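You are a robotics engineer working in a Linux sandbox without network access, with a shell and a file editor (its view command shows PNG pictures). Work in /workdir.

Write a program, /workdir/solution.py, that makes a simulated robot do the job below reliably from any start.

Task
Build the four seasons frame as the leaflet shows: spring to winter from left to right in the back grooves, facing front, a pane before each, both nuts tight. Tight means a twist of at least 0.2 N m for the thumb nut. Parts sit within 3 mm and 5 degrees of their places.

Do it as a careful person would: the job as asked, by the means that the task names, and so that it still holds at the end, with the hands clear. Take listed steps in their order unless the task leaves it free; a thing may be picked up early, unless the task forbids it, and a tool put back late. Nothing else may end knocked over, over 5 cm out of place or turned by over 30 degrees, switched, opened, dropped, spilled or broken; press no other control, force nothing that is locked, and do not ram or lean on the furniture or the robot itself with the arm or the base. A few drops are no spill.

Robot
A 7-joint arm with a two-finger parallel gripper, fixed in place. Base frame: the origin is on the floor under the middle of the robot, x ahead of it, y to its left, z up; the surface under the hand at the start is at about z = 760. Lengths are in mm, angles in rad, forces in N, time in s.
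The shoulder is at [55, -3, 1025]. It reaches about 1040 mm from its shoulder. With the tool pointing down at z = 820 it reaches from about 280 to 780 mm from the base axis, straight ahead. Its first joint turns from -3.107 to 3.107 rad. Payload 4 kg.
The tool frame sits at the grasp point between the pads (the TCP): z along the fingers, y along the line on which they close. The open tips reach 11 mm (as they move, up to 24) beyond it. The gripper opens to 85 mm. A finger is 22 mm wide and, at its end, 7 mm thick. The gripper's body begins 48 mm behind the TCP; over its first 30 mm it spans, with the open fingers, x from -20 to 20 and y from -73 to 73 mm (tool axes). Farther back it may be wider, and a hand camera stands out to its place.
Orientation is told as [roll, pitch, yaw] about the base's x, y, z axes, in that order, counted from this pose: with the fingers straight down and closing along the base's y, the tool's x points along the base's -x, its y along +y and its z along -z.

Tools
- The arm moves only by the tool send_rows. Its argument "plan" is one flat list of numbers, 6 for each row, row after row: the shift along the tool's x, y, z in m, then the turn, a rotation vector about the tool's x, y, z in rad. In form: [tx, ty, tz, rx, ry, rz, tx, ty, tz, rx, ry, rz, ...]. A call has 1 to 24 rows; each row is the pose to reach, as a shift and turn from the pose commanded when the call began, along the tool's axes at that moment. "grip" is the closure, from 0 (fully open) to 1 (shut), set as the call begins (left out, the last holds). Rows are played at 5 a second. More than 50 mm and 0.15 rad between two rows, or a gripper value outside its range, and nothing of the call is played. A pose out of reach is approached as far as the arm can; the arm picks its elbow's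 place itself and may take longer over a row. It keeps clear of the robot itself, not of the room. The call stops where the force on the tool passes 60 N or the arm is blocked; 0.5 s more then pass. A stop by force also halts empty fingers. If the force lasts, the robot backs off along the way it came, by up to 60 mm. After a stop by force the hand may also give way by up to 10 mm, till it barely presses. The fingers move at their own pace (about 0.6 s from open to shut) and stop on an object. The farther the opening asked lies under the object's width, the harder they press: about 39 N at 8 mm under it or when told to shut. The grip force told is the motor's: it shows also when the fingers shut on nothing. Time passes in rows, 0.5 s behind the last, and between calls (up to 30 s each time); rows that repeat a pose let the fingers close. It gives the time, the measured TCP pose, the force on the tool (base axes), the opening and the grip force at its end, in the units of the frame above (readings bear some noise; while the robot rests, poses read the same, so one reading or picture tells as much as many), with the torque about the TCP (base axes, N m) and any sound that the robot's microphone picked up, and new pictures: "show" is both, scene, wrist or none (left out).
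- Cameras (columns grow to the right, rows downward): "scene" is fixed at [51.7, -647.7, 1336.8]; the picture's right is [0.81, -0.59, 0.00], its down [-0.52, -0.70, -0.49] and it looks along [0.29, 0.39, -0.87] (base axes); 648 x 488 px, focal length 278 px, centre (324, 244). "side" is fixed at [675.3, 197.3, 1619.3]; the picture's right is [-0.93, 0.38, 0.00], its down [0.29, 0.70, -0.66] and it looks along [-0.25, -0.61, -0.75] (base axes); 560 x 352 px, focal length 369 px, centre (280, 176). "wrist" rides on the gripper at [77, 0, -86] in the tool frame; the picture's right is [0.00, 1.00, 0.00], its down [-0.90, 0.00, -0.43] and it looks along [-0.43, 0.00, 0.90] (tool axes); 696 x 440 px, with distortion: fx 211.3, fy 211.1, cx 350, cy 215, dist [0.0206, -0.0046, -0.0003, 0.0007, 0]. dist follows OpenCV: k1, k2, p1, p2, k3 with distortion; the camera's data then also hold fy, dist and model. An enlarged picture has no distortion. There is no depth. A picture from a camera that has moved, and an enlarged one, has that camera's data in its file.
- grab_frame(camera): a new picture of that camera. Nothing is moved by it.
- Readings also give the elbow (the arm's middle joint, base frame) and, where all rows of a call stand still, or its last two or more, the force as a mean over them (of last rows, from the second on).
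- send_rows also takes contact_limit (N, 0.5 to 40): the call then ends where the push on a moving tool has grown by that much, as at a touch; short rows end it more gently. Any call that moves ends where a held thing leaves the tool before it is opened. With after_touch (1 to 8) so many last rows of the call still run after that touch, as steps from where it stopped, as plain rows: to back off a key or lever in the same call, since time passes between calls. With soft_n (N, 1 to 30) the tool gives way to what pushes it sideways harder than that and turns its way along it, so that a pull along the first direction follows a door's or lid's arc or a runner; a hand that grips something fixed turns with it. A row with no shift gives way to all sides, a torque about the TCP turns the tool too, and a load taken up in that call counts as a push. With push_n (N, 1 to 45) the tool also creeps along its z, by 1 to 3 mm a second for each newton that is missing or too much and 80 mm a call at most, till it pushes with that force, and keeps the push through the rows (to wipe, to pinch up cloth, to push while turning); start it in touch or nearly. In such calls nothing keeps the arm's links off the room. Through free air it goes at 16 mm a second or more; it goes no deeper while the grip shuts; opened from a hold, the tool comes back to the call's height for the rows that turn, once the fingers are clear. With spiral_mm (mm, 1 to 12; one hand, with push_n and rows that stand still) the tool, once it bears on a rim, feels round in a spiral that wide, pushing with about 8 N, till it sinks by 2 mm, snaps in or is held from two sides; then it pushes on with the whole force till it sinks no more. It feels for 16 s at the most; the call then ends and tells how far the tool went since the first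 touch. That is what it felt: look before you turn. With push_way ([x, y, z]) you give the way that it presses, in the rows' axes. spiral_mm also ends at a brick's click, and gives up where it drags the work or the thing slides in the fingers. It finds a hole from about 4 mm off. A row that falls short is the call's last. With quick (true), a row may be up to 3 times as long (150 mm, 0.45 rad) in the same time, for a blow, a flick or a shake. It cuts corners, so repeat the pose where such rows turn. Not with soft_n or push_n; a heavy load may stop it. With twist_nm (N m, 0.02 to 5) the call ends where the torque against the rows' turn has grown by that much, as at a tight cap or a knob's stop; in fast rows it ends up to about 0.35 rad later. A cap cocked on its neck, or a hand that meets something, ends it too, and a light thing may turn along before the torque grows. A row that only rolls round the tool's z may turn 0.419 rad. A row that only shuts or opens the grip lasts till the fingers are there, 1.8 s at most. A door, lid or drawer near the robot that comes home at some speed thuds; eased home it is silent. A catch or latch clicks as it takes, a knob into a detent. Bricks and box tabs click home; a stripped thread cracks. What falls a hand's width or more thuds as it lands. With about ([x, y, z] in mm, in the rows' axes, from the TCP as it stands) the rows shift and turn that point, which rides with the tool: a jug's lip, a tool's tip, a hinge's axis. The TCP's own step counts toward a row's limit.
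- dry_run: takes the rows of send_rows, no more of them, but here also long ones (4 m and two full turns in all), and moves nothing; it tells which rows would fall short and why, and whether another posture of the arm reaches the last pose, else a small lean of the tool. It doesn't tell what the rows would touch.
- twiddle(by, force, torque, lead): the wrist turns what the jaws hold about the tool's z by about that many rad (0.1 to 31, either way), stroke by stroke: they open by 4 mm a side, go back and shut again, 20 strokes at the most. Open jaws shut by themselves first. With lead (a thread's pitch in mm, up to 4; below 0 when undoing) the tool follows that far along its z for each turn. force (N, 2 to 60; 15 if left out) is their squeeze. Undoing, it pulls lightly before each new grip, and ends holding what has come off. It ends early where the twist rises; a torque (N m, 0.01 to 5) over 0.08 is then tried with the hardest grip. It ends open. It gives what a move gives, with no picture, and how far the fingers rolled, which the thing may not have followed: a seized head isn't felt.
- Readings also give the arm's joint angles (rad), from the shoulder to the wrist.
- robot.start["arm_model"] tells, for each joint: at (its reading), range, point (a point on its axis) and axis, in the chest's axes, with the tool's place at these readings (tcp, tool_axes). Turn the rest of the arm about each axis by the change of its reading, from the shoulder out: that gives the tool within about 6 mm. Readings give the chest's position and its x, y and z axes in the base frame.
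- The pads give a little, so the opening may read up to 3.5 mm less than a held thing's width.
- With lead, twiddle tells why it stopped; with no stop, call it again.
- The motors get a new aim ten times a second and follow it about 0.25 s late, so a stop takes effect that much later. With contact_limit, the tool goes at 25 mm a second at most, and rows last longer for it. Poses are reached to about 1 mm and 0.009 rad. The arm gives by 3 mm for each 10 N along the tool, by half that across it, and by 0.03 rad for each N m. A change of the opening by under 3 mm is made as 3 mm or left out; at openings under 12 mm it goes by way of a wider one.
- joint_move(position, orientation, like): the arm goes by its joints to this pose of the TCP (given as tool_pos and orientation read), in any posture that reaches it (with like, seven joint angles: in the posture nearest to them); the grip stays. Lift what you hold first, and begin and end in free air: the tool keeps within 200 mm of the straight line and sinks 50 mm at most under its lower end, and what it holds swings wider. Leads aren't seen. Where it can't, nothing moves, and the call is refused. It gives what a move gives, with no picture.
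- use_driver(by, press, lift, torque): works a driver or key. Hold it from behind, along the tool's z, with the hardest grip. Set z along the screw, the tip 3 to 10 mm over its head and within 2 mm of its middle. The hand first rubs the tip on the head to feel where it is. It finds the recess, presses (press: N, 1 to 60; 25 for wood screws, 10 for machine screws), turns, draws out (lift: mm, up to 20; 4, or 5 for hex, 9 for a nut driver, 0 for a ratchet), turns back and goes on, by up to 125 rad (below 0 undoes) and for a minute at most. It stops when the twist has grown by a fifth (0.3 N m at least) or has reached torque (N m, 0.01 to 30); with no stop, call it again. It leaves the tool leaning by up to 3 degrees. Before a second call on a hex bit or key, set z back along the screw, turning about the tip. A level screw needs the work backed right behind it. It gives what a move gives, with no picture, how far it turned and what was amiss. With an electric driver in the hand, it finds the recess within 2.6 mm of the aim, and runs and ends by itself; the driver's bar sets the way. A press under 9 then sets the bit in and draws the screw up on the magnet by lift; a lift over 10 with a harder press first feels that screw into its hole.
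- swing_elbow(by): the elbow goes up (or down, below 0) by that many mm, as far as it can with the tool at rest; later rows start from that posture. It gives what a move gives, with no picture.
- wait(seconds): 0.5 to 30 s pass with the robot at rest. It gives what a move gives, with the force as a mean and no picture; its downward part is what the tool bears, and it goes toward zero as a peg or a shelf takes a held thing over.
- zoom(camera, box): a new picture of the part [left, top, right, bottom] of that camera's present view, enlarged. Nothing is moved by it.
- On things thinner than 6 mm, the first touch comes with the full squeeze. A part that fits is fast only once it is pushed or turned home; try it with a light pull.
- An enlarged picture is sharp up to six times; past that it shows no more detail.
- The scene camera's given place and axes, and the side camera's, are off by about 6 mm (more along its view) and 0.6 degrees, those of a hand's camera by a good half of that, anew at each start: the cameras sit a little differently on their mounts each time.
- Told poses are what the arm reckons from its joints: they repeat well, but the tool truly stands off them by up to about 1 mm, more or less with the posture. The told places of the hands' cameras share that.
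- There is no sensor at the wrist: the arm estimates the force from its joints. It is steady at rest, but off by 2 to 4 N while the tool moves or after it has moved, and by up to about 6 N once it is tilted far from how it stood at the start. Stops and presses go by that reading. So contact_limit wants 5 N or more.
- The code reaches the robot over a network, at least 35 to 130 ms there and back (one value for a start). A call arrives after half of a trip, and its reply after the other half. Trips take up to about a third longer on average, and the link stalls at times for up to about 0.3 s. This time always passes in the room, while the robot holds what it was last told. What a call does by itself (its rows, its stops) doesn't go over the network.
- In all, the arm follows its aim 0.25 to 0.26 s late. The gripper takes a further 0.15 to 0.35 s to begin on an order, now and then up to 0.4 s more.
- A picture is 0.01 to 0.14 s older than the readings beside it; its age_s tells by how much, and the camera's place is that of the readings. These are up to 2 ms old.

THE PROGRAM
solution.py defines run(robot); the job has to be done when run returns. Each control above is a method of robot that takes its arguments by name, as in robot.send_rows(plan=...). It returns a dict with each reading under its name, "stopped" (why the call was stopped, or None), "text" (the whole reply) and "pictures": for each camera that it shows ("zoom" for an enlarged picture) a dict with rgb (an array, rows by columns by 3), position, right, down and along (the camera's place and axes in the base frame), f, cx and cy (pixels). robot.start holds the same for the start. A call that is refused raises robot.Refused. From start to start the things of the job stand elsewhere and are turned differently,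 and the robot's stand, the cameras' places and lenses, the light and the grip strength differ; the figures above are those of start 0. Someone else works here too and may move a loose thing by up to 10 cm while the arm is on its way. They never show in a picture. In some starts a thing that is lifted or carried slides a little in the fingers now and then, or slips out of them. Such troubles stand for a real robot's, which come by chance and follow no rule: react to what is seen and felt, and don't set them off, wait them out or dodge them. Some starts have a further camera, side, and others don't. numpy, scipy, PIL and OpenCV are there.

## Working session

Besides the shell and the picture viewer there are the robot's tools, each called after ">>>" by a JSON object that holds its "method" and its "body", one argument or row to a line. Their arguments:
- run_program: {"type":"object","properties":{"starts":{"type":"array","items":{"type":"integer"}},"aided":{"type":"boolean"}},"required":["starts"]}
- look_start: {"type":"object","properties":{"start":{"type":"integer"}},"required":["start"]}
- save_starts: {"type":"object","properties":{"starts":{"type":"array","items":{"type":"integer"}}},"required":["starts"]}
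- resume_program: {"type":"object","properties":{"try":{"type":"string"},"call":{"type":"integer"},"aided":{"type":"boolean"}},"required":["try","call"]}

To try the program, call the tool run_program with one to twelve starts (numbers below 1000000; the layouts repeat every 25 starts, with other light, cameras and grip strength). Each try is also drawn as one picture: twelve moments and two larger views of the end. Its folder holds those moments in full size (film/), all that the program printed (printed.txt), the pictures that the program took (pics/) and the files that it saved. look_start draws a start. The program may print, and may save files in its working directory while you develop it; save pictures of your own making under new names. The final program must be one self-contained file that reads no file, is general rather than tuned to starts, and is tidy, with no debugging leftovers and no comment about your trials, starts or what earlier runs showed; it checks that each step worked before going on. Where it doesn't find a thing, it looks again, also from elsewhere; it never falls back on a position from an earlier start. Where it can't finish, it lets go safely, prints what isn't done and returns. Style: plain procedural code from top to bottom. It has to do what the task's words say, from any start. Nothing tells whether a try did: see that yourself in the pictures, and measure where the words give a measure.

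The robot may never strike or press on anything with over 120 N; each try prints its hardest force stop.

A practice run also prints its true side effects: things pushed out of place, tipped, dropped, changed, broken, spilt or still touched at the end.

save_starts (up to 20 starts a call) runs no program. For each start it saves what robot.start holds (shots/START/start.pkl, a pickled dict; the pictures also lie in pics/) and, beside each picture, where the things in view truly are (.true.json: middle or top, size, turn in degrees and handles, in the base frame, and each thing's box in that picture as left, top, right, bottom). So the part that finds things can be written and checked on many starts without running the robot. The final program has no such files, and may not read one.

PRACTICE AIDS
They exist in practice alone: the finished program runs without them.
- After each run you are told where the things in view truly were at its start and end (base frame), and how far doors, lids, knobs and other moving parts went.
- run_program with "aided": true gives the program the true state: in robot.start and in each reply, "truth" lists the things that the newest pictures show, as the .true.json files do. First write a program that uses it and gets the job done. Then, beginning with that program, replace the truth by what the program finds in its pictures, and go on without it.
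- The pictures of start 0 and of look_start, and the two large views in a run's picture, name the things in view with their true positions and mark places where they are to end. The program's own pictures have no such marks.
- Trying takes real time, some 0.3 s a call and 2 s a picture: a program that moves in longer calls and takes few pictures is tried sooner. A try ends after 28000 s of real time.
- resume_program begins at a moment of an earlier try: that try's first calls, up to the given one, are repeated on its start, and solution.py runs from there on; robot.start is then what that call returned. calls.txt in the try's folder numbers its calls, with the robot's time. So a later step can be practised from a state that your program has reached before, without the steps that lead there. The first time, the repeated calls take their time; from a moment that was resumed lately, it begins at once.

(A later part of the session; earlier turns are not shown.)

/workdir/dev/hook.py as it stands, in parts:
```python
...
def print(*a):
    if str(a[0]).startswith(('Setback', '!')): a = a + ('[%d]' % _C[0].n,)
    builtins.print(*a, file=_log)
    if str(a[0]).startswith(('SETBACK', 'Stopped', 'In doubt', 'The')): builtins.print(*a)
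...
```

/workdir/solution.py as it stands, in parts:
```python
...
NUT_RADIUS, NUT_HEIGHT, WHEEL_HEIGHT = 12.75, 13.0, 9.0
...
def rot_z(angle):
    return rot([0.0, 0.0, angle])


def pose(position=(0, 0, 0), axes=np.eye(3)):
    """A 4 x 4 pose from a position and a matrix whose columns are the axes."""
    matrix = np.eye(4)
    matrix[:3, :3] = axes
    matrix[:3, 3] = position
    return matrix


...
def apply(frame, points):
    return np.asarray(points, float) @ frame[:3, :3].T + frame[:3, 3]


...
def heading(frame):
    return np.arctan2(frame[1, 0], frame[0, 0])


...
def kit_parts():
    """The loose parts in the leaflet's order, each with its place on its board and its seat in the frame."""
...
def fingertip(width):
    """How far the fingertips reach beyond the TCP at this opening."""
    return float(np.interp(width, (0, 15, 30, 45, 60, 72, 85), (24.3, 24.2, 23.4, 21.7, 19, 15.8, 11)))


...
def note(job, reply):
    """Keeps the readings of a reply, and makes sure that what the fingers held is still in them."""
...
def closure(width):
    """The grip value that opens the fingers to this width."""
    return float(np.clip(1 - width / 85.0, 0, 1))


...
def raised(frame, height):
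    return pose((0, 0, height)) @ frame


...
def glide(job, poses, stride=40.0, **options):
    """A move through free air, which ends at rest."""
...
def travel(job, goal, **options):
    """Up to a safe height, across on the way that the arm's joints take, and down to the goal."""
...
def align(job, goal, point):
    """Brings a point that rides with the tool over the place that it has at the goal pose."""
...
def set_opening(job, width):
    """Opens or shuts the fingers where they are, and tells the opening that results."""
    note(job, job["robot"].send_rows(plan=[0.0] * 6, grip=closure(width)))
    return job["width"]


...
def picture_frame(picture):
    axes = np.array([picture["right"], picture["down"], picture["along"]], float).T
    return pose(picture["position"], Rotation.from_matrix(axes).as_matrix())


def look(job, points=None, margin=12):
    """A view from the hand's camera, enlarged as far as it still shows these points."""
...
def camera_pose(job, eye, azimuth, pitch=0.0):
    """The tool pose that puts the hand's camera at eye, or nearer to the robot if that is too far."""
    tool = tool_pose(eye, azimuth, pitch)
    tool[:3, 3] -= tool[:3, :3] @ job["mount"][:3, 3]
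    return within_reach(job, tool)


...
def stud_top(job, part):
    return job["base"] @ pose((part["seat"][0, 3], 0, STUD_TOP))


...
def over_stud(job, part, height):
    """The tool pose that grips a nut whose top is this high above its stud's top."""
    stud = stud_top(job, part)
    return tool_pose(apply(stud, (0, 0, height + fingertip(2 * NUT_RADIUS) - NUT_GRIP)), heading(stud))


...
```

>>> {"method": "run_program", "body": {
  "starts": [1000,1001,1002,1003,1004,1005,1006,1007,1008,1009,1010,1011],
  "aided": false
}}

```text
start 1000: the program ran to its end; ended at 1095 s after 444 calls; force stops 0; side effects: none; picture: runs/032_start1000/film.png
truly, at the start (base frame, mm): frame post middle [260.0, -594.0, 821.0], turned -126.0 degrees; frame post middle [315.0, -634.0, 821.0], turned -126.0 degrees; frame post middle [370.0, -674.0, 821.0], turned -126.0 degrees; spring picture middle [655.0, -279.0, 811.0], turned -137.0 degrees; clear pane middle [636.0, -116.0, 811.0], turned -137.0 degrees; summer picture middle [565.0, -182.0, 811.0], turned -137.0 degrees; clear pane middle [681.0, -165.0, 811.0], turned -137.0 degrees; autumn picture middle [699.0, -327.0, 811.0], turned -137.0 degrees; clear pane middle [725.0, -214.0, 811.0], turned -137.0 degrees; winter picture middle [610.0, -230.0, 811.0], turned -137.0 degrees; clear pane middle [770.0, -262.0, 811.0], turned -137.0 degrees; top rail middle [219.0, -701.0, 781.0], turned -36.0 degrees; thumb nut middle [234.0, -513.0, 771.0], turned -8.0 degrees; thumb nut middle [203.0, -580.0, 774.0], turned 97.0 degrees
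truly, at the end (base frame, mm): frame post middle [516.0, -391.0, 817.0], turned -135.0 degrees; frame post middle [471.0, -435.0, 817.0], turned -135.0 degrees; frame post middle [426.0, -480.0, 817.0], turned -135.0 degrees; spring picture middle [542.0, -371.0, 823.0], turned -135.0 degrees; clear pane middle [400.0, -499.0, 823.0], turned -135.0 degrees; summer picture middle [496.0, -417.0, 823.0], turned -135.0 degrees; clear pane middle [444.0, -454.0, 823.0], turned -135.0 degrees; autumn picture middle [452.0, -461.0, 823.0], turned -135.0 degrees; clear pane middle [489.0, -410.0, 823.0], turned -135.0 degrees; winter picture middle [406.0, -506.0, 823.0], turned -135.0 degrees; clear pane middle [534.0, -365.0, 823.0], turned -135.0 degrees; top rail middle [471.0, -434.0, 873.0], turned -135.0 degrees; thumb nut middle [562.0, -344.0, 884.0], turned -179.0 degrees; thumb nut middle [379.0, -526.0, 884.0], turned 14.0 degrees; frame base middle [471.0, -435.0, 824.0], turned -135.0 degrees
The frame is built and both nuts are tight.

start 1001: the program ran to its end; ended at 1147 s after 418 calls; force stops 0; side effects: none; picture: runs/032_start1001/film.png
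truly, at the start (base frame, mm): frame post middle [156.0, -629.0, 821.0], turned -129.0 degrees; frame post middle [209.0, -671.0, 821.0], turned -129.0 degrees; frame post middle [262.0, -714.0, 821.0], turned -129.0 degrees; spring picture middle [563.0, -344.0, 811.0], turned -136.0 degrees; clear pane middle [542.0, -182.0, 811.0], turned -136.0 degrees; summer picture middle [472.0, -248.0, 811.0], turned -136.0 degrees; clear pane middle [587.0, -230.0, 811.0], turned -136.0 degrees; autumn picture middle [609.0, -392.0, 811.0], turned -136.0 degrees; clear pane middle [633.0, -278.0, 811.0], turned -136.0 degrees; winter picture middle [518.0, -296.0, 811.0], turned -136.0 degrees; clear pane middle [678.0, -326.0, 811.0], turned -136.0 degrees; top rail middle [111.0, -733.0, 781.0], turned -39.0 degrees; thumb nut middle [105.0, -568.0, 774.0], turned -129.0 degrees; thumb nut middle [66.0, -617.0, 774.0], turned -129.0 degrees; frame base middle [364.0, -470.0, 824.0], turned -135.0 degrees; picture board middle [576.0, -288.0, 772.0], turned -136.0 degrees
truly, at the end (base frame, mm): frame post middle [409.0, -425.0, 817.0], turned -136.0 degrees; frame post middle [364.0, -470.0, 817.0], turned -135.0 degrees; frame post middle [319.0, -515.0, 817.0], turned -133.0 degrees; spring picture middle [435.0, -406.0, 823.0], turned -135.0 degrees; clear pane middle [293.0, -534.0, 823.0], turned -135.0 degrees; summer picture middle [390.0, -452.0, 823.0], turned -135.0 degrees; clear pane middle [338.0, -489.0, 823.0], turned -135.0 degrees; autumn picture middle [345.0, -496.0, 823.0], turned -135.0 degrees; clear pane middle [382.0, -445.0, 823.0], turned -135.0 degrees; winter picture middle [300.0, -541.0, 823.0], turned -134.0 degrees; clear pane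 middle [427.0, -400.0, 823.0], turned -135.0 degrees; top rail middle [364.0, -470.0, 873.0], turned -135.0 degrees; thumb nut middle [455.0, -379.0, 884.0], turned -159.0 degrees; thumb nut middle [273.0, -561.0, 884.0], turned 162.0 degrees; frame base middle [364.0, -470.0, 824.0], turned -135.0 degrees
The frame is built and both nuts are tight.

start 1002: the program ran to its end; ended at 1048 s after 409 calls; force stops 0; side effects: none; picture: runs/032_start1002/film.png
truly, at the start (base frame, mm): frame post middle [286.0, -458.0, 821.0], turned -139.0 degrees; frame post middle [330.0, -509.0, 821.0], turned -139.0 degrees; frame post middle [374.0, -561.0, 821.0], turned -139.0 degrees; spring picture middle [653.0, -133.0, 811.0], turned -132.0 degrees; clear pane middle [620.0, 26.0, 811.0], turned -132.0 degrees; summer picture middle [555.0, -45.0, 811.0], turned -132.0 degrees; clear pane middle [669.0, -18.0, 811.0], turned -132.0 degrees; autumn picture middle [702.0, -178.0, 811.0], turned -132.0 degrees; clear pane middle [718.0, -62.0, 811.0], turned -132.0 degrees; winter picture middle [604.0, -89.0, 811.0], turned -132.0 degrees; clear pane middle [766.0, -107.0, 811.0], turned -132.0 degrees; top rail middle [221.0, -552.0, 781.0], turned -49.0 degrees; thumb nut middle [235.0, -406.0, 774.0], turned -17.0 degrees; thumb nut middle [199.0, -429.0, 774.0], turned -139.0 degrees; frame base middle [470.0, -294.0, 824.0], turned -135.0 degrees; frame post board middle [263.0, -516.0, 772.0], turned -139.0 degrees
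truly, at the end (base frame, mm): frame post middle [514.0, -249.0, 817.0], turned -135.0 degrees; frame post middle [470.0, -294.0, 817.0], turned -135.0 degrees; frame post middle [425.0, -339.0, 817.0], turned -135.0 degrees; spring picture middle [541.0, -230.0, 823.0], turned -135.0 degrees; clear pane middle [399.0, -357.0, 823.0], turned -135.0 degrees; summer picture middle [496.0, -275.0, 823.0], turned -135.0 degrees; clear pane middle [444.0, -313.0, 823.0], turned -135.0 degrees; autumn picture middle [451.0, -320.0, 823.0], turned -135.0 degrees; clear pane middle [488.0, -268.0, 823.0], turned -135.0 degrees; winter picture middle [405.0, -365.0, 823.0], turned -135.0 degrees; clear pane middle [533.0, -224.0, 823.0], turned -135.0 degrees; top rail middle [471.0, -294.0, 873.0], turned -135.0 degrees; thumb nut middle [561.0, -203.0, 884.0], turned -113.0 degrees; thumb nut middle [379.0, -385.0, 884.0], turned 118.0 degrees; frame base middle [470.0, -294.0, 824.0], turned -135.0 degrees
The frame is built and both nuts are tight.

start 1003: the program ran to its end; ended at 1040 s after 419 calls; force stops 0; side effects: none; picture: runs/032_start1003/film.png
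truly, at the start (base frame, mm): frame post middle [306.0, -555.0, 821.0], turned -123.0 degrees; frame post middle [363.0, -592.0, 821.0], turned -123.0 degrees; frame post middle [420.0, -629.0, 821.0], turned -123.0 degrees; spring picture middle [671.0, -255.0, 811.0], turned -136.0 degrees; clear pane middle [647.0, -94.0, 811.0], turned -136.0 degrees; summer picture middle [578.0, -161.0, 811.0], turned -136.0 degrees; clear pane middle [693.0, -141.0, 811.0], turned -136.0 degrees; autumn picture middle [717.0, -302.0, 811.0], turned -136.0 degrees; clear pane middle [739.0, -188.0, 811.0], turned -136.0 degrees; winter picture middle [624.0, -208.0, 811.0], turned -136.0 degrees; clear pane middle [785.0, -235.0, 811.0], turned -136.0 degrees; top rail middle [272.0, -664.0, 781.0], turned -33.0 degrees; thumb nut middle [248.0, -501.0, 774.0], turned -123.0 degrees; thumb nut middle [215.0, -553.0, 774.0], turned -123.0 degrees; picture board middle [683.0, -199.0, 772.0], turned -136.0 degrees; frame base middle [505.0, -400.0, 824.0], turned -135.0 degrees
truly, at the end (base frame, mm): frame post middle [551.0, -355.0, 817.0], turned -135.0 degrees; frame post middle [506.0, -400.0, 817.0], turned -135.0 degrees; frame post middle [461.0, -445.0, 817.0], turned -135.0 degrees; spring picture middle [577.0, -335.0, 823.0], turned -135.0 degrees; clear pane middle [435.0, -464.0, 823.0], turned -135.0 degrees; summer picture middle [531.0, -381.0, 823.0], turned -135.0 degrees; clear pane middle [480.0, -419.0, 823.0], turned -136.0 degrees; autumn picture middle [486.0, -426.0, 823.0], turned -135.0 degrees; clear pane middle [525.0, -375.0, 823.0], turned -135.0 degrees; winter picture middle [441.0, -471.0, 823.0], turned -136.0 degrees; clear pane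 middle [570.0, -330.0, 823.0], turned -135.0 degrees; top rail middle [506.0, -399.0, 873.0], turned -135.0 degrees; thumb nut middle [597.0, -309.0, 884.0], turned 153.0 degrees; thumb nut middle [415.0, -491.0, 884.0], turned 158.0 degrees; frame base middle [506.0, -400.0, 824.0], turned -135.0 degrees
The frame is built and both nuts are tight.

start 1004: the program ran to its end; ended at 1121 s after 434 calls; force stops 0; side effects: none; picture: runs/032_start1004/film.png
truly, at the start (base frame, mm): frame post middle [179.0, -606.0, 821.0], turned -132.0 degrees; frame post middle [230.0, -651.0, 821.0], turned -132.0 degrees; frame post middle [280.0, -697.0, 821.0], turned -132.0 degrees; spring picture middle [551.0, -328.0, 811.0], turned -128.0 degrees; clear pane middle [506.0, -171.0, 811.0], turned -128.0 degrees; summer picture middle [447.0, -246.0, 811.0], turned -128.0 degrees; clear pane middle [558.0, -211.0, 811.0], turned -128.0 degrees; autumn picture middle [603.0, -368.0, 811.0], turned -128.0 degrees; clear pane middle [610.0, -252.0, 811.0], turned -128.0 degrees; winter picture middle [499.0, -287.0, 811.0], turned -128.0 degrees; clear pane middle [662.0, -293.0, 811.0], turned -128.0 degrees; top rail middle [128.0, -708.0, 781.0], turned -42.0 degrees; thumb nut middle [152.0, -539.0, 774.0], turned 10.0 degrees; thumb nut middle [89.0, -589.0, 774.0], turned -132.0 degrees; picture board middle [556.0, -270.0, 772.0], turned -128.0 degrees
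truly, at the end (base frame, mm): frame post middle [409.0, -426.0, 817.0], turned -136.0 degrees; frame post middle [364.0, -471.0, 817.0], turned -135.0 degrees; frame post middle [319.0, -515.0, 817.0], turned -135.0 degrees; spring picture middle [435.0, -407.0, 823.0], turned -136.0 degrees; clear pane middle [293.0, -535.0, 823.0], turned -135.0 degrees; summer picture middle [390.0, -452.0, 823.0], turned -135.0 degrees; clear pane middle [338.0, -489.0, 823.0], turned -135.0 degrees; autumn picture middle [345.0, -497.0, 823.0], turned -135.0 degrees; clear pane middle [383.0, -444.0, 823.0], turned -135.0 degrees; winter picture middle [300.0, -542.0, 823.0], turned -134.0 degrees; clear pane middle [427.0, -400.0, 823.0], turned -135.0 degrees; top rail middle [364.0, -471.0, 873.0], turned -135.0 degrees; thumb nut middle [455.0, -380.0, 884.0], turned -62.0 degrees; thumb nut middle [273.0, -562.0, 884.0], turned 165.0 degrees; frame base middle [364.0, -471.0, 824.0], turned -135.0 degrees
Setback: a thumb nut is no longer where it was
The frame is built and both nuts are tight.

start 1005: the program ran to its end; ended at 1125 s after 417 calls; force stops 0; side effects: none; picture: runs/032_start1005/film.png
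truly, at the start (base frame, mm): frame post middle [219.0, -564.0, 821.0], turned -135.0 degrees; frame post middle [267.0, -612.0, 821.0], turned -135.0 degrees; frame post middle [315.0, -659.0, 821.0], turned -135.0 degrees; spring picture middle [580.0, -276.0, 811.0], turned -130.0 degrees; clear pane middle [540.0, -118.0, 811.0], turned -130.0 degrees; summer picture middle [479.0, -192.0, 811.0], turned -130.0 degrees; clear pane middle [591.0, -160.0, 811.0], turned -130.0 degrees; autumn picture middle [631.0, -318.0, 811.0], turned -130.0 degrees; clear pane middle [642.0, -202.0, 811.0], turned -130.0 degrees; winter picture middle [530.0, -234.0, 811.0], turned -130.0 degrees; clear pane middle [692.0, -245.0, 811.0], turned -130.0 degrees; top rail middle [163.0, -663.0, 781.0], turned -45.0 degrees; thumb nut middle [182.0, -505.0, 774.0], turned -71.0 degrees; thumb nut middle [152.0, -540.0, 774.0], turned -144.0 degrees; picture board middle [586.0, -219.0, 772.0], turned -130.0 degrees
truly, at the end (base frame, mm): frame post middle [444.0, -390.0, 817.0], turned -134.0 degrees; frame post middle [400.0, -436.0, 817.0], turned -135.0 degrees; frame post middle [355.0, -481.0, 817.0], turned -135.0 degrees; spring picture middle [471.0, -371.0, 823.0], turned -135.0 degrees; clear pane middle [329.0, -500.0, 823.0], turned -135.0 degrees; summer picture middle [426.0, -416.0, 823.0], turned -134.0 degrees; clear pane middle [375.0, -455.0, 823.0], turned -135.0 degrees; autumn picture middle [381.0, -462.0, 823.0], turned -135.0 degrees; clear pane middle [419.0, -410.0, 823.0], turned -135.0 degrees; winter picture middle [335.0, -507.0, 823.0], turned -135.0 degrees; clear pane middle [464.0, -365.0, 823.0], turned -135.0 degrees; top rail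 middle [401.0, -435.0, 873.0], turned -135.0 degrees; thumb nut middle [490.0, -344.0, 884.0], turned -152.0 degrees; thumb nut middle [309.0, -527.0, 884.0], turned 147.0 degrees; frame base middle [400.0, -436.0, 824.0], turned -135.0 degrees
The frame is built and both nuts are tight.

start 1006: the program ran to its end; ended at 1131 s after 430 calls; force stops 0; side effects: none; picture: runs/032_start1006/film.png
truly, at the start (base frame, mm): frame post middle [273.0, -546.0, 821.0], turned -133.0 degrees; frame post middle [323.0, -593.0, 821.0], turned -133.0 degrees; frame post middle [372.0, -639.0, 821.0], turned -133.0 degrees; spring picture middle [631.0, -265.0, 811.0], turned -132.0 degrees; clear pane middle [598.0, -105.0, 811.0], turned -132.0 degrees; summer picture middle [533.0, -176.0, 811.0], turned -132.0 degrees; clear pane middle [647.0, -149.0, 811.0], turned -132.0 degrees; autumn picture middle [679.0, -309.0, 811.0], turned -132.0 degrees; clear pane middle [696.0, -194.0, 811.0], turned -132.0 degrees; winter picture middle [582.0, -220.0, 811.0], turned -132.0 degrees; clear pane middle [744.0, -238.0, 811.0], turned -132.0 degrees; top rail middle [219.0, -646.0, 781.0], turned -43.0 degrees; thumb nut middle [240.0, -444.0, 772.0], turned 150.0 degrees; thumb nut middle [169.0, -512.0, 774.0], turned -167.0 degrees; frame post board middle [257.0, -606.0, 772.0], turned -133.0 degrees; frame base middle [435.0, -400.0, 824.0], turned -135.0 degrees
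truly, at the end (base frame, mm): frame post middle [480.0, -355.0, 817.0], turned -136.0 degrees; frame post middle [435.0, -400.0, 817.0], turned -135.0 degrees; frame post middle [390.0, -445.0, 817.0], turned -135.0 degrees; spring picture middle [506.0, -336.0, 823.0], turned -135.0 degrees; clear pane middle [364.0, -464.0, 823.0], turned -135.0 degrees; summer picture middle [460.0, -381.0, 823.0], turned -135.0 degrees; clear pane middle [409.0, -419.0, 823.0], turned -135.0 degrees; autumn picture middle [416.0, -426.0, 823.0], turned -135.0 degrees; clear pane middle [454.0, -374.0, 823.0], turned -135.0 degrees; winter picture middle [371.0, -470.0, 823.0], turned -135.0 degrees; clear pane middle [500.0, -329.0, 823.0], turned -135.0 degrees; top rail middle [435.0, -399.0, 873.0], turned -135.0 degrees; thumb nut middle [526.0, -309.0, 884.0], turned 1.0 degrees; thumb nut middle [344.0, -491.0, 884.0], turned 109.0 degrees; frame base middle [435.0, -400.0, 824.0], turned -135.0 degrees
The frame is built and both nuts are tight.

start 1007: the program ran to its end; ended at 1174 s after 444 calls; force stops 0; side effects: none; picture: runs/032_start1007/film.png
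truly, at the start (base frame, mm): frame post middle [263.0, -482.0, 821.0], turned -141.0 degrees; frame post middle [306.0, -535.0, 821.0], turned -141.0 degrees; frame post middle [349.0, -588.0, 821.0], turned -141.0 degrees; spring picture middle [617.0, -180.0, 811.0], turned -142.0 degrees; clear pane middle [611.0, -17.0, 811.0], turned -142.0 degrees; summer picture middle [535.0, -76.0, 811.0], turned -142.0 degrees; clear pane middle [652.0, -68.0, 811.0], turned -142.0 degrees; autumn picture middle [659.0, -231.0, 811.0], turned -142.0 degrees; clear pane middle [693.0, -120.0, 811.0], turned -142.0 degrees; winter picture middle [576.0, -128.0, 811.0], turned -142.0 degrees; clear pane middle [734.0, -172.0, 811.0], turned -142.0 degrees; top rail middle [197.0, -575.0, 781.0], turned -51.0 degrees; thumb nut middle [247.0, -396.0, 774.0], turned 62.0 degrees; thumb nut middle [178.0, -451.0, 774.0], turned -141.0 degrees; frame base middle [435.0, -329.0, 824.0], turned -135.0 degrees; picture board middle [635.0, -125.0, 772.0], turned -142.0 degrees
truly, at the end (base frame, mm): frame post middle [480.0, -285.0, 817.0], turned -135.0 degrees; frame post middle [435.0, -330.0, 817.0], turned -135.0 degrees; frame post middle [390.0, -374.0, 817.0], turned -136.0 degrees; spring picture middle [506.0, -266.0, 823.0], turned -135.0 degrees; clear pane middle [364.0, -393.0, 823.0], turned -136.0 degrees; summer picture middle [461.0, -311.0, 823.0], turned -134.0 degrees; autumn picture middle [416.0, -356.0, 823.0], turned -136.0 degrees; clear pane middle [455.0, -304.0, 823.0], turned -135.0 degrees; winter picture middle [370.0, -401.0, 823.0], turned -136.0 degrees; clear pane middle [499.0, -260.0, 823.0], turned -135.0 degrees; top rail middle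 [435.0, -330.0, 873.0], turned -135.0 degrees; thumb nut middle [526.0, -239.0, 884.0], turned -27.0 degrees; thumb nut middle [344.0, -421.0, 884.0], turned 143.0 degrees; frame base middle [435.0, -330.0, 824.0], turned -135.0 degrees
Setback: a pane slipped out of the fingers
The frame is built and both nuts are tight.

start 1008: the program ran to its end; ended at 1101 s after 409 calls; force stops 0; side effects: none; picture: runs/032_start1008/film.png
truly, at the start (base frame, mm): frame post middle [199.0, -544.0, 821.0], turned -139.0 degrees; frame post middle [245.0, -595.0, 821.0], turned -139.0 degrees; frame post middle [290.0, -646.0, 821.0], turned -139.0 degrees; spring picture middle [550.0, -255.0, 811.0], turned -130.0 degrees; clear pane middle [510.0, -97.0, 811.0], turned -130.0 degrees; summer picture middle [448.0, -171.0, 811.0], turned -130.0 degrees; clear pane middle [560.0, -139.0, 811.0], turned -130.0 degrees; autumn picture middle [600.0, -297.0, 811.0], turned -130.0 degrees; clear pane middle [611.0, -181.0, 811.0], turned -130.0 degrees; winter picture middle [499.0, -213.0, 811.0], turned -130.0 degrees; clear pane middle [662.0, -224.0, 811.0], turned -130.0 degrees; top rail middle [137.0, -640.0, 781.0], turned -49.0 degrees; thumb nut middle [159.0, -476.0, 774.0], turned -139.0 degrees; thumb nut middle [113.0, -517.0, 774.0], turned -139.0 degrees; frame post board middle [178.0, -603.0, 772.0], turned -139.0 degrees; frame base middle [364.0, -400.0, 824.0], turned -135.0 degrees
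truly, at the end (base frame, mm): frame post middle [409.0, -355.0, 817.0], turned -134.0 degrees; frame post middle [364.0, -400.0, 817.0], turned -135.0 degrees; frame post middle [319.0, -445.0, 817.0], turned -134.0 degrees; spring picture middle [435.0, -336.0, 823.0], turned -135.0 degrees; clear pane middle [293.0, -464.0, 823.0], turned -135.0 degrees; summer picture middle [390.0, -381.0, 823.0], turned -135.0 degrees; clear pane middle [338.0, -419.0, 823.0], turned -135.0 degrees; autumn picture middle [346.0, -426.0, 823.0], turned -135.0 degrees; clear pane middle [383.0, -375.0, 823.0], turned -135.0 degrees; winter picture middle [300.0, -471.0, 823.0], turned -135.0 degrees; clear pane middle [428.0, -330.0, 823.0], turned -135.0 degrees; top rail middle [365.0, -399.0, 873.0], turned -135.0 degrees; thumb nut middle [455.0, -308.0, 884.0], turned 147.0 degrees; thumb nut middle [273.0, -491.0, 884.0], turned 143.0 degrees; frame base middle [364.0, -400.0, 824.0], turned -135.0 degrees
The frame is built and both nuts are tight.

start 1009: the program ran to its end; ended at 1202 s after 474 calls; force stops 0; side effects: none; picture: runs/032_start1009/film.png
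truly, at the start (base frame, mm): frame post middle [176.0, -522.0, 821.0], turned -125.0 degrees; frame post middle [232.0, -561.0, 821.0], turned -125.0 degrees; frame post middle [287.0, -601.0, 821.0], turned -125.0 degrees; spring picture middle [584.0, -220.0, 811.0], turned -129.0 degrees; clear pane middle [541.0, -63.0, 811.0], turned -129.0 degrees; summer picture middle [481.0, -138.0, 811.0], turned -129.0 degrees; clear pane middle [592.0, -104.0, 811.0], turned -129.0 degrees; autumn picture middle [636.0, -261.0, 811.0], turned -129.0 degrees; clear pane middle [644.0, -145.0, 811.0], turned -129.0 degrees; winter picture middle [532.0, -179.0, 811.0], turned -129.0 degrees; clear pane middle [696.0, -186.0, 811.0], turned -129.0 degrees; top rail middle [137.0, -630.0, 781.0], turned -35.0 degrees; thumb nut middle [121.0, -465.0, 774.0], turned -125.0 degrees; thumb nut middle [85.0, -516.0, 774.0], turned -125.0 degrees; frame base middle [399.0, -364.0, 824.0], turned -135.0 degrees; frame post board middle [169.0, -585.0, 772.0], turned -125.0 degrees
truly, at the end (base frame, mm): frame post middle [444.0, -319.0, 817.0], turned -136.0 degrees; frame post middle [399.0, -364.0, 817.0], turned -135.0 degrees; frame post middle [354.0, -409.0, 817.0], turned -135.0 degrees; spring picture middle [470.0, -301.0, 823.0], turned -135.0 degrees; clear pane middle [328.0, -428.0, 823.0], turned -135.0 degrees; summer picture middle [424.0, -345.0, 823.0], turned -135.0 degrees; clear pane middle [373.0, -383.0, 823.0], turned -135.0 degrees; autumn picture middle [380.0, -389.0, 823.0], turned -135.0 degrees; clear pane middle [418.0, -338.0, 823.0], turned -135.0 degrees; winter picture middle [335.0, -435.0, 823.0], turned -135.0 degrees; top rail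 middle [399.0, -365.0, 873.0], turned -135.0 degrees; thumb nut middle [308.0, -455.0, 884.0], turned 156.0 degrees; thumb nut middle [490.0, -273.0, 884.0], turned -44.0 degrees; frame base middle [399.0, -364.0, 824.0], turned -135.0 degrees
Setback: a nut slipped out of the fingers
The frame is built and both nuts are tight.

start 1010: the program ran to its end; ended at 1137 s after 440 calls; force stops 0; side effects: none; picture: runs/032_start1010/film.png
truly, at the start (base frame, mm): frame post middle [248.0, -561.0, 821.0], turned -126.0 degrees; frame post middle [303.0, -600.0, 821.0], turned -126.0 degrees; frame post middle [358.0, -640.0, 821.0], turned -126.0 degrees; spring picture middle [622.0, -242.0, 811.0], turned -137.0 degrees; clear pane middle [601.0, -80.0, 811.0], turned -137.0 degrees; summer picture middle [532.0, -146.0, 811.0], turned -137.0 degrees; clear pane middle [647.0, -128.0, 811.0], turned -137.0 degrees; autumn picture middle [668.0, -290.0, 811.0], turned -137.0 degrees; clear pane middle [692.0, -176.0, 811.0], turned -137.0 degrees; winter picture middle [577.0, -194.0, 811.0], turned -137.0 degrees; clear pane middle [737.0, -224.0, 811.0], turned -137.0 degrees; top rail middle [208.0, -668.0, 781.0], turned -36.0 degrees; thumb nut middle [176.0, -496.0, 774.0], turned -54.0 degrees; thumb nut middle [131.0, -528.0, 774.0], turned 129.0 degrees; picture board middle [635.0, -186.0, 772.0], turned -137.0 degrees
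truly, at the end (base frame, mm): frame post middle [480.0, -355.0, 817.0], turned -135.0 degrees; frame post middle [435.0, -400.0, 817.0], turned -136.0 degrees; frame post middle [390.0, -445.0, 817.0], turned -135.0 degrees; spring picture middle [505.0, -336.0, 823.0], turned -135.0 degrees; clear pane middle [363.0, -464.0, 823.0], turned -135.0 degrees; summer picture middle [460.0, -382.0, 823.0], turned -135.0 degrees; clear pane middle [408.0, -419.0, 823.0], turned -136.0 degrees; autumn picture middle [416.0, -425.0, 823.0], turned -135.0 degrees; clear pane middle [454.0, -375.0, 823.0], turned -135.0 degrees; winter picture middle [370.0, -470.0, 823.0], turned -135.0 degrees; clear pane middle [498.0, -330.0, 823.0], turned -135.0 degrees; top rail middle [434.0, -400.0, 873.0], turned -135.0 degrees; thumb nut middle [526.0, -309.0, 884.0], turned -117.0 degrees; thumb nut middle [343.0, -491.0, 884.0], turned 60.0 degrees; frame base middle [435.0, -400.0, 824.0], turned -135.0 degrees
The frame is built and both nuts are tight.

start 1011: the program ran to its end; ended at 1259 s after 523 calls; force stops 0; side effects: none; picture: runs/032_start1011/film.png
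truly, at the start (base frame, mm): frame post middle [331.0, -562.0, 821.0], turned -125.0 degrees; frame post middle [387.0, -601.0, 821.0], turned -125.0 degrees; frame post middle [443.0, -640.0, 821.0], turned -125.0 degrees; spring picture middle [696.0, -270.0, 811.0], turned -131.0 degrees; clear pane middle [658.0, -111.0, 811.0], turned -131.0 degrees; summer picture middle [595.0, -184.0, 811.0], turned -131.0 degrees; clear pane middle [708.0, -154.0, 811.0], turned -131.0 degrees; autumn picture middle [746.0, -313.0, 811.0], turned -131.0 degrees; clear pane middle [758.0, -197.0, 811.0], turned -131.0 degrees; winter picture middle [645.0, -227.0, 811.0], turned -131.0 degrees; clear pane middle [808.0, -240.0, 811.0], turned -131.0 degrees; top rail middle [293.0, -669.0, 781.0], turned -35.0 degrees; thumb nut middle [286.0, -515.0, 774.0], turned 58.0 degrees; thumb nut middle [243.0, -573.0, 774.0], turned -29.0 degrees; frame base middle [505.0, -400.0, 824.0], turned -135.0 degrees; picture board middle [702.0, -213.0, 772.0], turned -131.0 degrees
truly, at the end (base frame, mm): frame post middle [550.0, -355.0, 817.0], turned -135.0 degrees; frame post middle [505.0, -400.0, 817.0], turned -135.0 degrees; frame post middle [460.0, -445.0, 817.0], turned -135.0 degrees; spring picture middle [576.0, -336.0, 823.0], turned -136.0 degrees; clear pane middle [434.0, -463.0, 823.0], turned -135.0 degrees; summer picture middle [531.0, -380.0, 823.0], turned -135.0 degrees; clear pane middle [479.0, -420.0, 823.0], turned -135.0 degrees; autumn picture middle [485.0, -426.0, 823.0], turned -135.0 degrees; clear pane middle [524.0, -374.0, 823.0], turned -135.0 degrees; winter picture middle [441.0, -470.0, 823.0], turned -135.0 degrees; clear pane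 middle [569.0, -328.0, 823.0], turned -135.0 degrees; top rail middle [505.0, -399.0, 873.0], turned -135.0 degrees; thumb nut middle [596.0, -309.0, 884.0], turned -10.0 degrees; thumb nut middle [414.0, -491.0, 884.0], turned -116.0 degrees; frame base middle [505.0, -400.0, 824.0], turned -135.0 degrees
Setback: a pane slipped out of the fingers
The frame is built and both nuts are tight.
```

```bash
cd /workdir && cp solution.py final_032.py && cp -r dev dev_bak8; ls runs/032_start1009 runs/032_start1009/film; grep -n twiddle runs/032_start1009/calls.txt | cut -c1-260
```

```text
runs/032_start1009:
calls.txt
film
film.png
pics
printed.txt
solution.py

runs/032_start1009/film:
00_0s.png
01_42s.png
02_77s.png
03_114s.png
04_164s.png
05_241s.png
06_300s.png
07_421s.png
08_624s.png
09_816s.png
10_1003s.png
11_1202s.png
324:324 526.5 s twiddle
329:329 592.3 s twiddle
339:339 686.3 s twiddle
347:347 734.1 s twiddle
355:355 763.9 s twiddle
436:436 938.2 s twiddle
441:441 1003.1 s twiddle
449:449 1095.6 s twiddle
457:457 1154.1 s twiddle
462:462 1172.2 s twiddle
472:472 1197.1 s twiddle
```

View /workdir/runs/032_start1009/film.png

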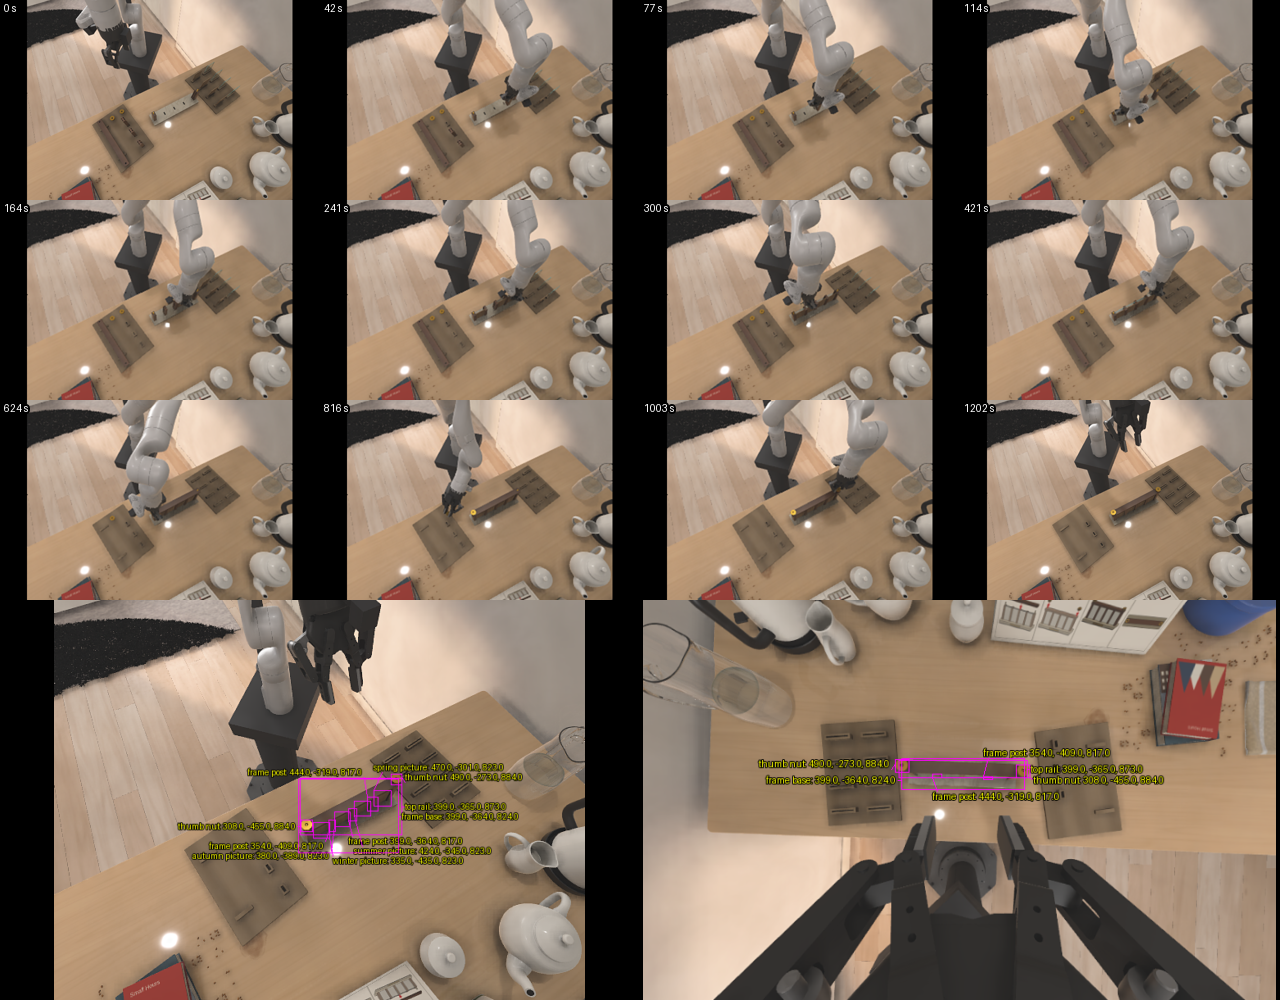

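```bash
cd /workdir && cat > dev/x_check.py <<'EOF'


def run(robot):
    start = robot.start
    job = {"robot": robot, "parts": kit_parts(), "held": None, "correction": np.eye(4), "shoulder": np.array([55., -3, 1025])}
    note(job, start)
    job["aim"] = job["tool"]
    r = robot.grab_frame(camera="wrist")
    job["lens"] = r["pictures"]["wrist"]
    job["mount"] = inv(job["tool"]) @ picture_frame(job["lens"])
    T = r["truth"]
    b = [t for t in T if t["name"] == "frame base"][0]
    base = job["base"] = pose((*b["centre"][:2], 780), rot_z(np.radians(b["yaw"])))
    travel(job, camera_pose(job, apply(base, (0, -150, 230)), heading(base) + np.pi / 2, 0.95))
    r = robot.grab_frame(camera="wrist")
    for t in r["truth"]:
        if t["name"] in ("clear pane",) or "picture" in t["name"] and "board" not in t["name"]:
            print(t["name"], apply(inv(base), t["centre"]).round(1), t["yaw"], t["tilt"])
    v = look(job, apply(base, list(product((-150, 150), (-34, 34), (-20, 115)))))
    cv2.imwrite("front.png", v["rgb"][..., ::-1])

    def nut(stud):
        T = robot.grab_frame(camera='wrist').get('truth') or []
        return [t['yaw'] for t in T if t['name'] == 'thumb nut' and np.linalg.norm(np.array(t['centre']) - stud[:3, 3]) < 20]
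    for part in job["parts"][-2:]:
        job["part"] = part
        stud = stud_top(job, part)
        travel(job, over_stud(job, part, 30), grip=closure(40))
        before = nut(stud)
        align(job, over_stud(job, part, 3.5), (0, 0, fingertip(2 * NUT_RADIUS)))
        set_opening(job, 0)
        t0 = robot.wait(seconds=0.5)["wrist_torque"][2]
        out = []
        for k in range(14):
            r = robot.send_rows(plan=[0, 0, 0, 0, 0, 0.01] * 2)
            out.append((round(r["wrist_torque"][2] - t0, 2), nut(stud)))
            if abs(out[-1][0]) > 0.3:
                break
        note(job, r); job["aim"] = job["tool"]
        set_opening(job, 40)
        glide(job, [raised(job["aim"], 30)])
        print("nut", before, out, nut(stud))
EOF
cat final_032.py dev/x_check.py > solution.py; tail -2 runs/032_start1009/calls.txt; tail -1 runs/032_start1007/calls.txt
```

```text
473 1198.2 s send_rows
474 1202.4 s send_rows
444 1174.2 s send_rows
```

>>> {"method": "resume_program", "body": {
  "try": "032_start1009",
  "call": 474,
  "aided": true
}}

```text
start 1009: the program ran to its end; ended at 1248 s after 55 calls; force stops 0; side effects: none; picture: runs/033_start1009/film.png
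truly, at the start (base frame, mm): frame post middle [176.0, -522.0, 821.0], turned -125.0 degrees; frame post middle [232.0, -561.0, 821.0], turned -125.0 degrees; frame post middle [287.0, -601.0, 821.0], turned -125.0 degrees; spring picture middle [584.0, -220.0, 811.0], turned -129.0 degrees; clear pane middle [541.0, -63.0, 811.0], turned -129.0 degrees; summer picture middle [481.0, -138.0, 811.0], turned -129.0 degrees; clear pane middle [592.0, -104.0, 811.0], turned -129.0 degrees; autumn picture middle [636.0, -261.0, 811.0], turned -129.0 degrees; clear pane middle [644.0, -145.0, 811.0], turned -129.0 degrees; winter picture middle [532.0, -179.0, 811.0], turned -129.0 degrees; clear pane middle [696.0, -186.0, 811.0], turned -129.0 degrees; top rail middle [137.0, -630.0, 781.0], turned -35.0 degrees; thumb nut middle [121.0, -465.0, 774.0], turned -125.0 degrees; thumb nut middle [85.0, -516.0, 774.0], turned -125.0 degrees; frame base middle [399.0, -364.0, 824.0], turned -135.0 degrees; frame post board middle [169.0, -585.0, 772.0], turned -125.0 degrees
truly, at the end (base frame, mm): frame post middle [444.0, -319.0, 817.0], turned -136.0 degrees; frame post middle [399.0, -363.0, 817.0], turned -135.0 degrees; frame post middle [354.0, -408.0, 817.0], turned -135.0 degrees; spring picture middle [470.0, -300.0, 823.0], turned -135.0 degrees; clear pane middle [327.0, -427.0, 823.0], turned -135.0 degrees; summer picture middle [424.0, -344.0, 823.0], turned -135.0 degrees; clear pane middle [372.0, -382.0, 823.0], turned -135.0 degrees; autumn picture middle [379.0, -389.0, 823.0], turned -135.0 degrees; clear pane middle [417.0, -338.0, 823.0], turned -135.0 degrees; winter picture middle [334.0, -434.0, 823.0], turned -135.0 degrees; top rail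 middle [398.0, -364.0, 873.0], turned -135.0 degrees; thumb nut middle [307.0, -454.0, 884.0], turned 155.0 degrees; thumb nut middle [490.0, -273.0, 884.0], turned -45.0 degrees; frame base middle [399.0, -364.0, 824.0], turned -135.0 degrees; picture board middle [589.0, -162.0, 772.0], turned -129.0 degrees; milk jug middle [848.0, -347.0, 810.0], turned 145.0 degrees
spring picture [-94.8   5.7  43. ] -135.0 0
clear pane [95.5 -4.9 43. ] -135.0 0
summer picture [-31.1   4.2  43. ] -135.0 0
clear pane [31.8 -4.9 43. ] -135.0 0
autumn picture [31.1  4.2 43. ] -135.0 0
clear pane [-31.8  -4.9  43. ] -135.0 0
winter picture [95.5  4.9 43. ] -135.0 0
clear pane [-94.8  -4.2  43. ] -135.0 0
nut [156.0] [(0.25, [155.0]), (0.34, [155.0])] [155.0]
nut [-44.0] [(0.22, [-44.0]), (0.19, [-45.0]), (0.11, [-45.0]), (0.14, [-45.0]), (0.09, [-45.0]), (0.14, [-45.0]), (0.14, [-45.0]), (0.1, [-45.0]), (0.1, [-45.0]), (0.1, [-45.0]), (0.1, [-45.0]), (-0.02, [-45.0]), (-0.01, [-45.0]), (0.0, [-45.0])] [-45.0]
```

```bash
cd /workdir && python3 - <<'EOF'
s=open('dev/x_check.py').read()
a=s.index("        for k in range(14):"); b=s.index("        note(job, r); job")
s=s[:a]+'''        y0 = heading(job["tool"])
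        for k in range(6):
            r = note(job, robot.send_rows(plan=[0, 0, 0, 0, 0, 0.012, 0, 0, 0, 0, 0, 0.024, 0, 0, 0, 0, 0, 0.024]))
            out.append((round(r["wrist_torque"][2] - t0, 2), round(float(np.degrees(heading(job["tool"]) - y0)), 1), nut(stud)))
            if abs(out[-1][0]) > 0.4:
                break
'''+s[b:]
open('dev/x_check.py','w').write(s)
EOF
cat final_032.py dev/x_check.py > solution.py
```

```text
(no output)
```

>>> {"method": "resume_program", "body": {
  "try": "032_start1009",
  "call": 474,
  "aided": true
}}

```text
start 1009: the program ran to its end; ended at 1241 s after 38 calls; force stops 0; side effects: none; picture: runs/034_start1009/film.png
truly, at the start (base frame, mm): frame post middle [176.0, -522.0, 821.0], turned -125.0 degrees; frame post middle [232.0, -561.0, 821.0], turned -125.0 degrees; frame post middle [287.0, -601.0, 821.0], turned -125.0 degrees; spring picture middle [584.0, -220.0, 811.0], turned -129.0 degrees; clear pane middle [541.0, -63.0, 811.0], turned -129.0 degrees; summer picture middle [481.0, -138.0, 811.0], turned -129.0 degrees; clear pane middle [592.0, -104.0, 811.0], turned -129.0 degrees; autumn picture middle [636.0, -261.0, 811.0], turned -129.0 degrees; clear pane middle [644.0, -145.0, 811.0], turned -129.0 degrees; winter picture middle [532.0, -179.0, 811.0], turned -129.0 degrees; clear pane middle [696.0, -186.0, 811.0], turned -129.0 degrees; top rail middle [137.0, -630.0, 781.0], turned -35.0 degrees; thumb nut middle [121.0, -465.0, 774.0], turned -125.0 degrees; thumb nut middle [85.0, -516.0, 774.0], turned -125.0 degrees; frame base middle [399.0, -364.0, 824.0], turned -135.0 degrees; frame post board middle [169.0, -585.0, 772.0], turned -125.0 degrees
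truly, at the end (base frame, mm): frame post middle [444.0, -319.0, 817.0], turned -136.0 degrees; frame post middle [399.0, -363.0, 817.0], turned -135.0 degrees; frame post middle [354.0, -408.0, 817.0], turned -135.0 degrees; spring picture middle [470.0, -300.0, 823.0], turned -135.0 degrees; clear pane middle [327.0, -427.0, 823.0], turned -135.0 degrees; summer picture middle [424.0, -344.0, 823.0], turned -135.0 degrees; clear pane middle [372.0, -383.0, 823.0], turned -135.0 degrees; autumn picture middle [379.0, -389.0, 823.0], turned -135.0 degrees; clear pane middle [417.0, -338.0, 823.0], turned -135.0 degrees; winter picture middle [334.0, -434.0, 823.0], turned -135.0 degrees; clear pane middle [463.0, -293.0, 823.0], turned -135.0 degrees; top rail middle [398.0, -364.0, 873.0], turned -135.0 degrees; thumb nut middle [307.0, -454.0, 884.0], turned 155.0 degrees; thumb nut middle [490.0, -273.0, 884.0], turned -45.0 degrees; frame base middle [399.0, -364.0, 824.0], turned -135.0 degrees; picture board middle [589.0, -162.0, 772.0], turned -129.0 degrees
spring picture [-94.8   5.7  43. ] -135.0 0
clear pane [95.5 -4.9 43. ] -135.0 0
summer picture [-31.1   4.2  43. ] -135.0 0
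clear pane [31.8 -4.9 43. ] -135.0 0
autumn picture [31.1  4.2 43. ] -135.0 0
clear pane [-31.8  -4.9  43. ] -135.0 0
winter picture [95.5  4.9 43. ] -135.0 0
clear pane [-94.8  -4.2  43. ] -135.0 0
nut [156.0] [(0.41, -0.4, [155.0])] [155.0]
nut [-44.0] [(0.26, -1.0, [-45.0]), (0.36, -2.2, [-45.0]), (0.27, -3.7, [-45.0]), (0.31, -5.0, [-45.0]), (0.24, -6.5, [-45.0]), (0.22, -8.0, [-45.0])] [-45.0]
```

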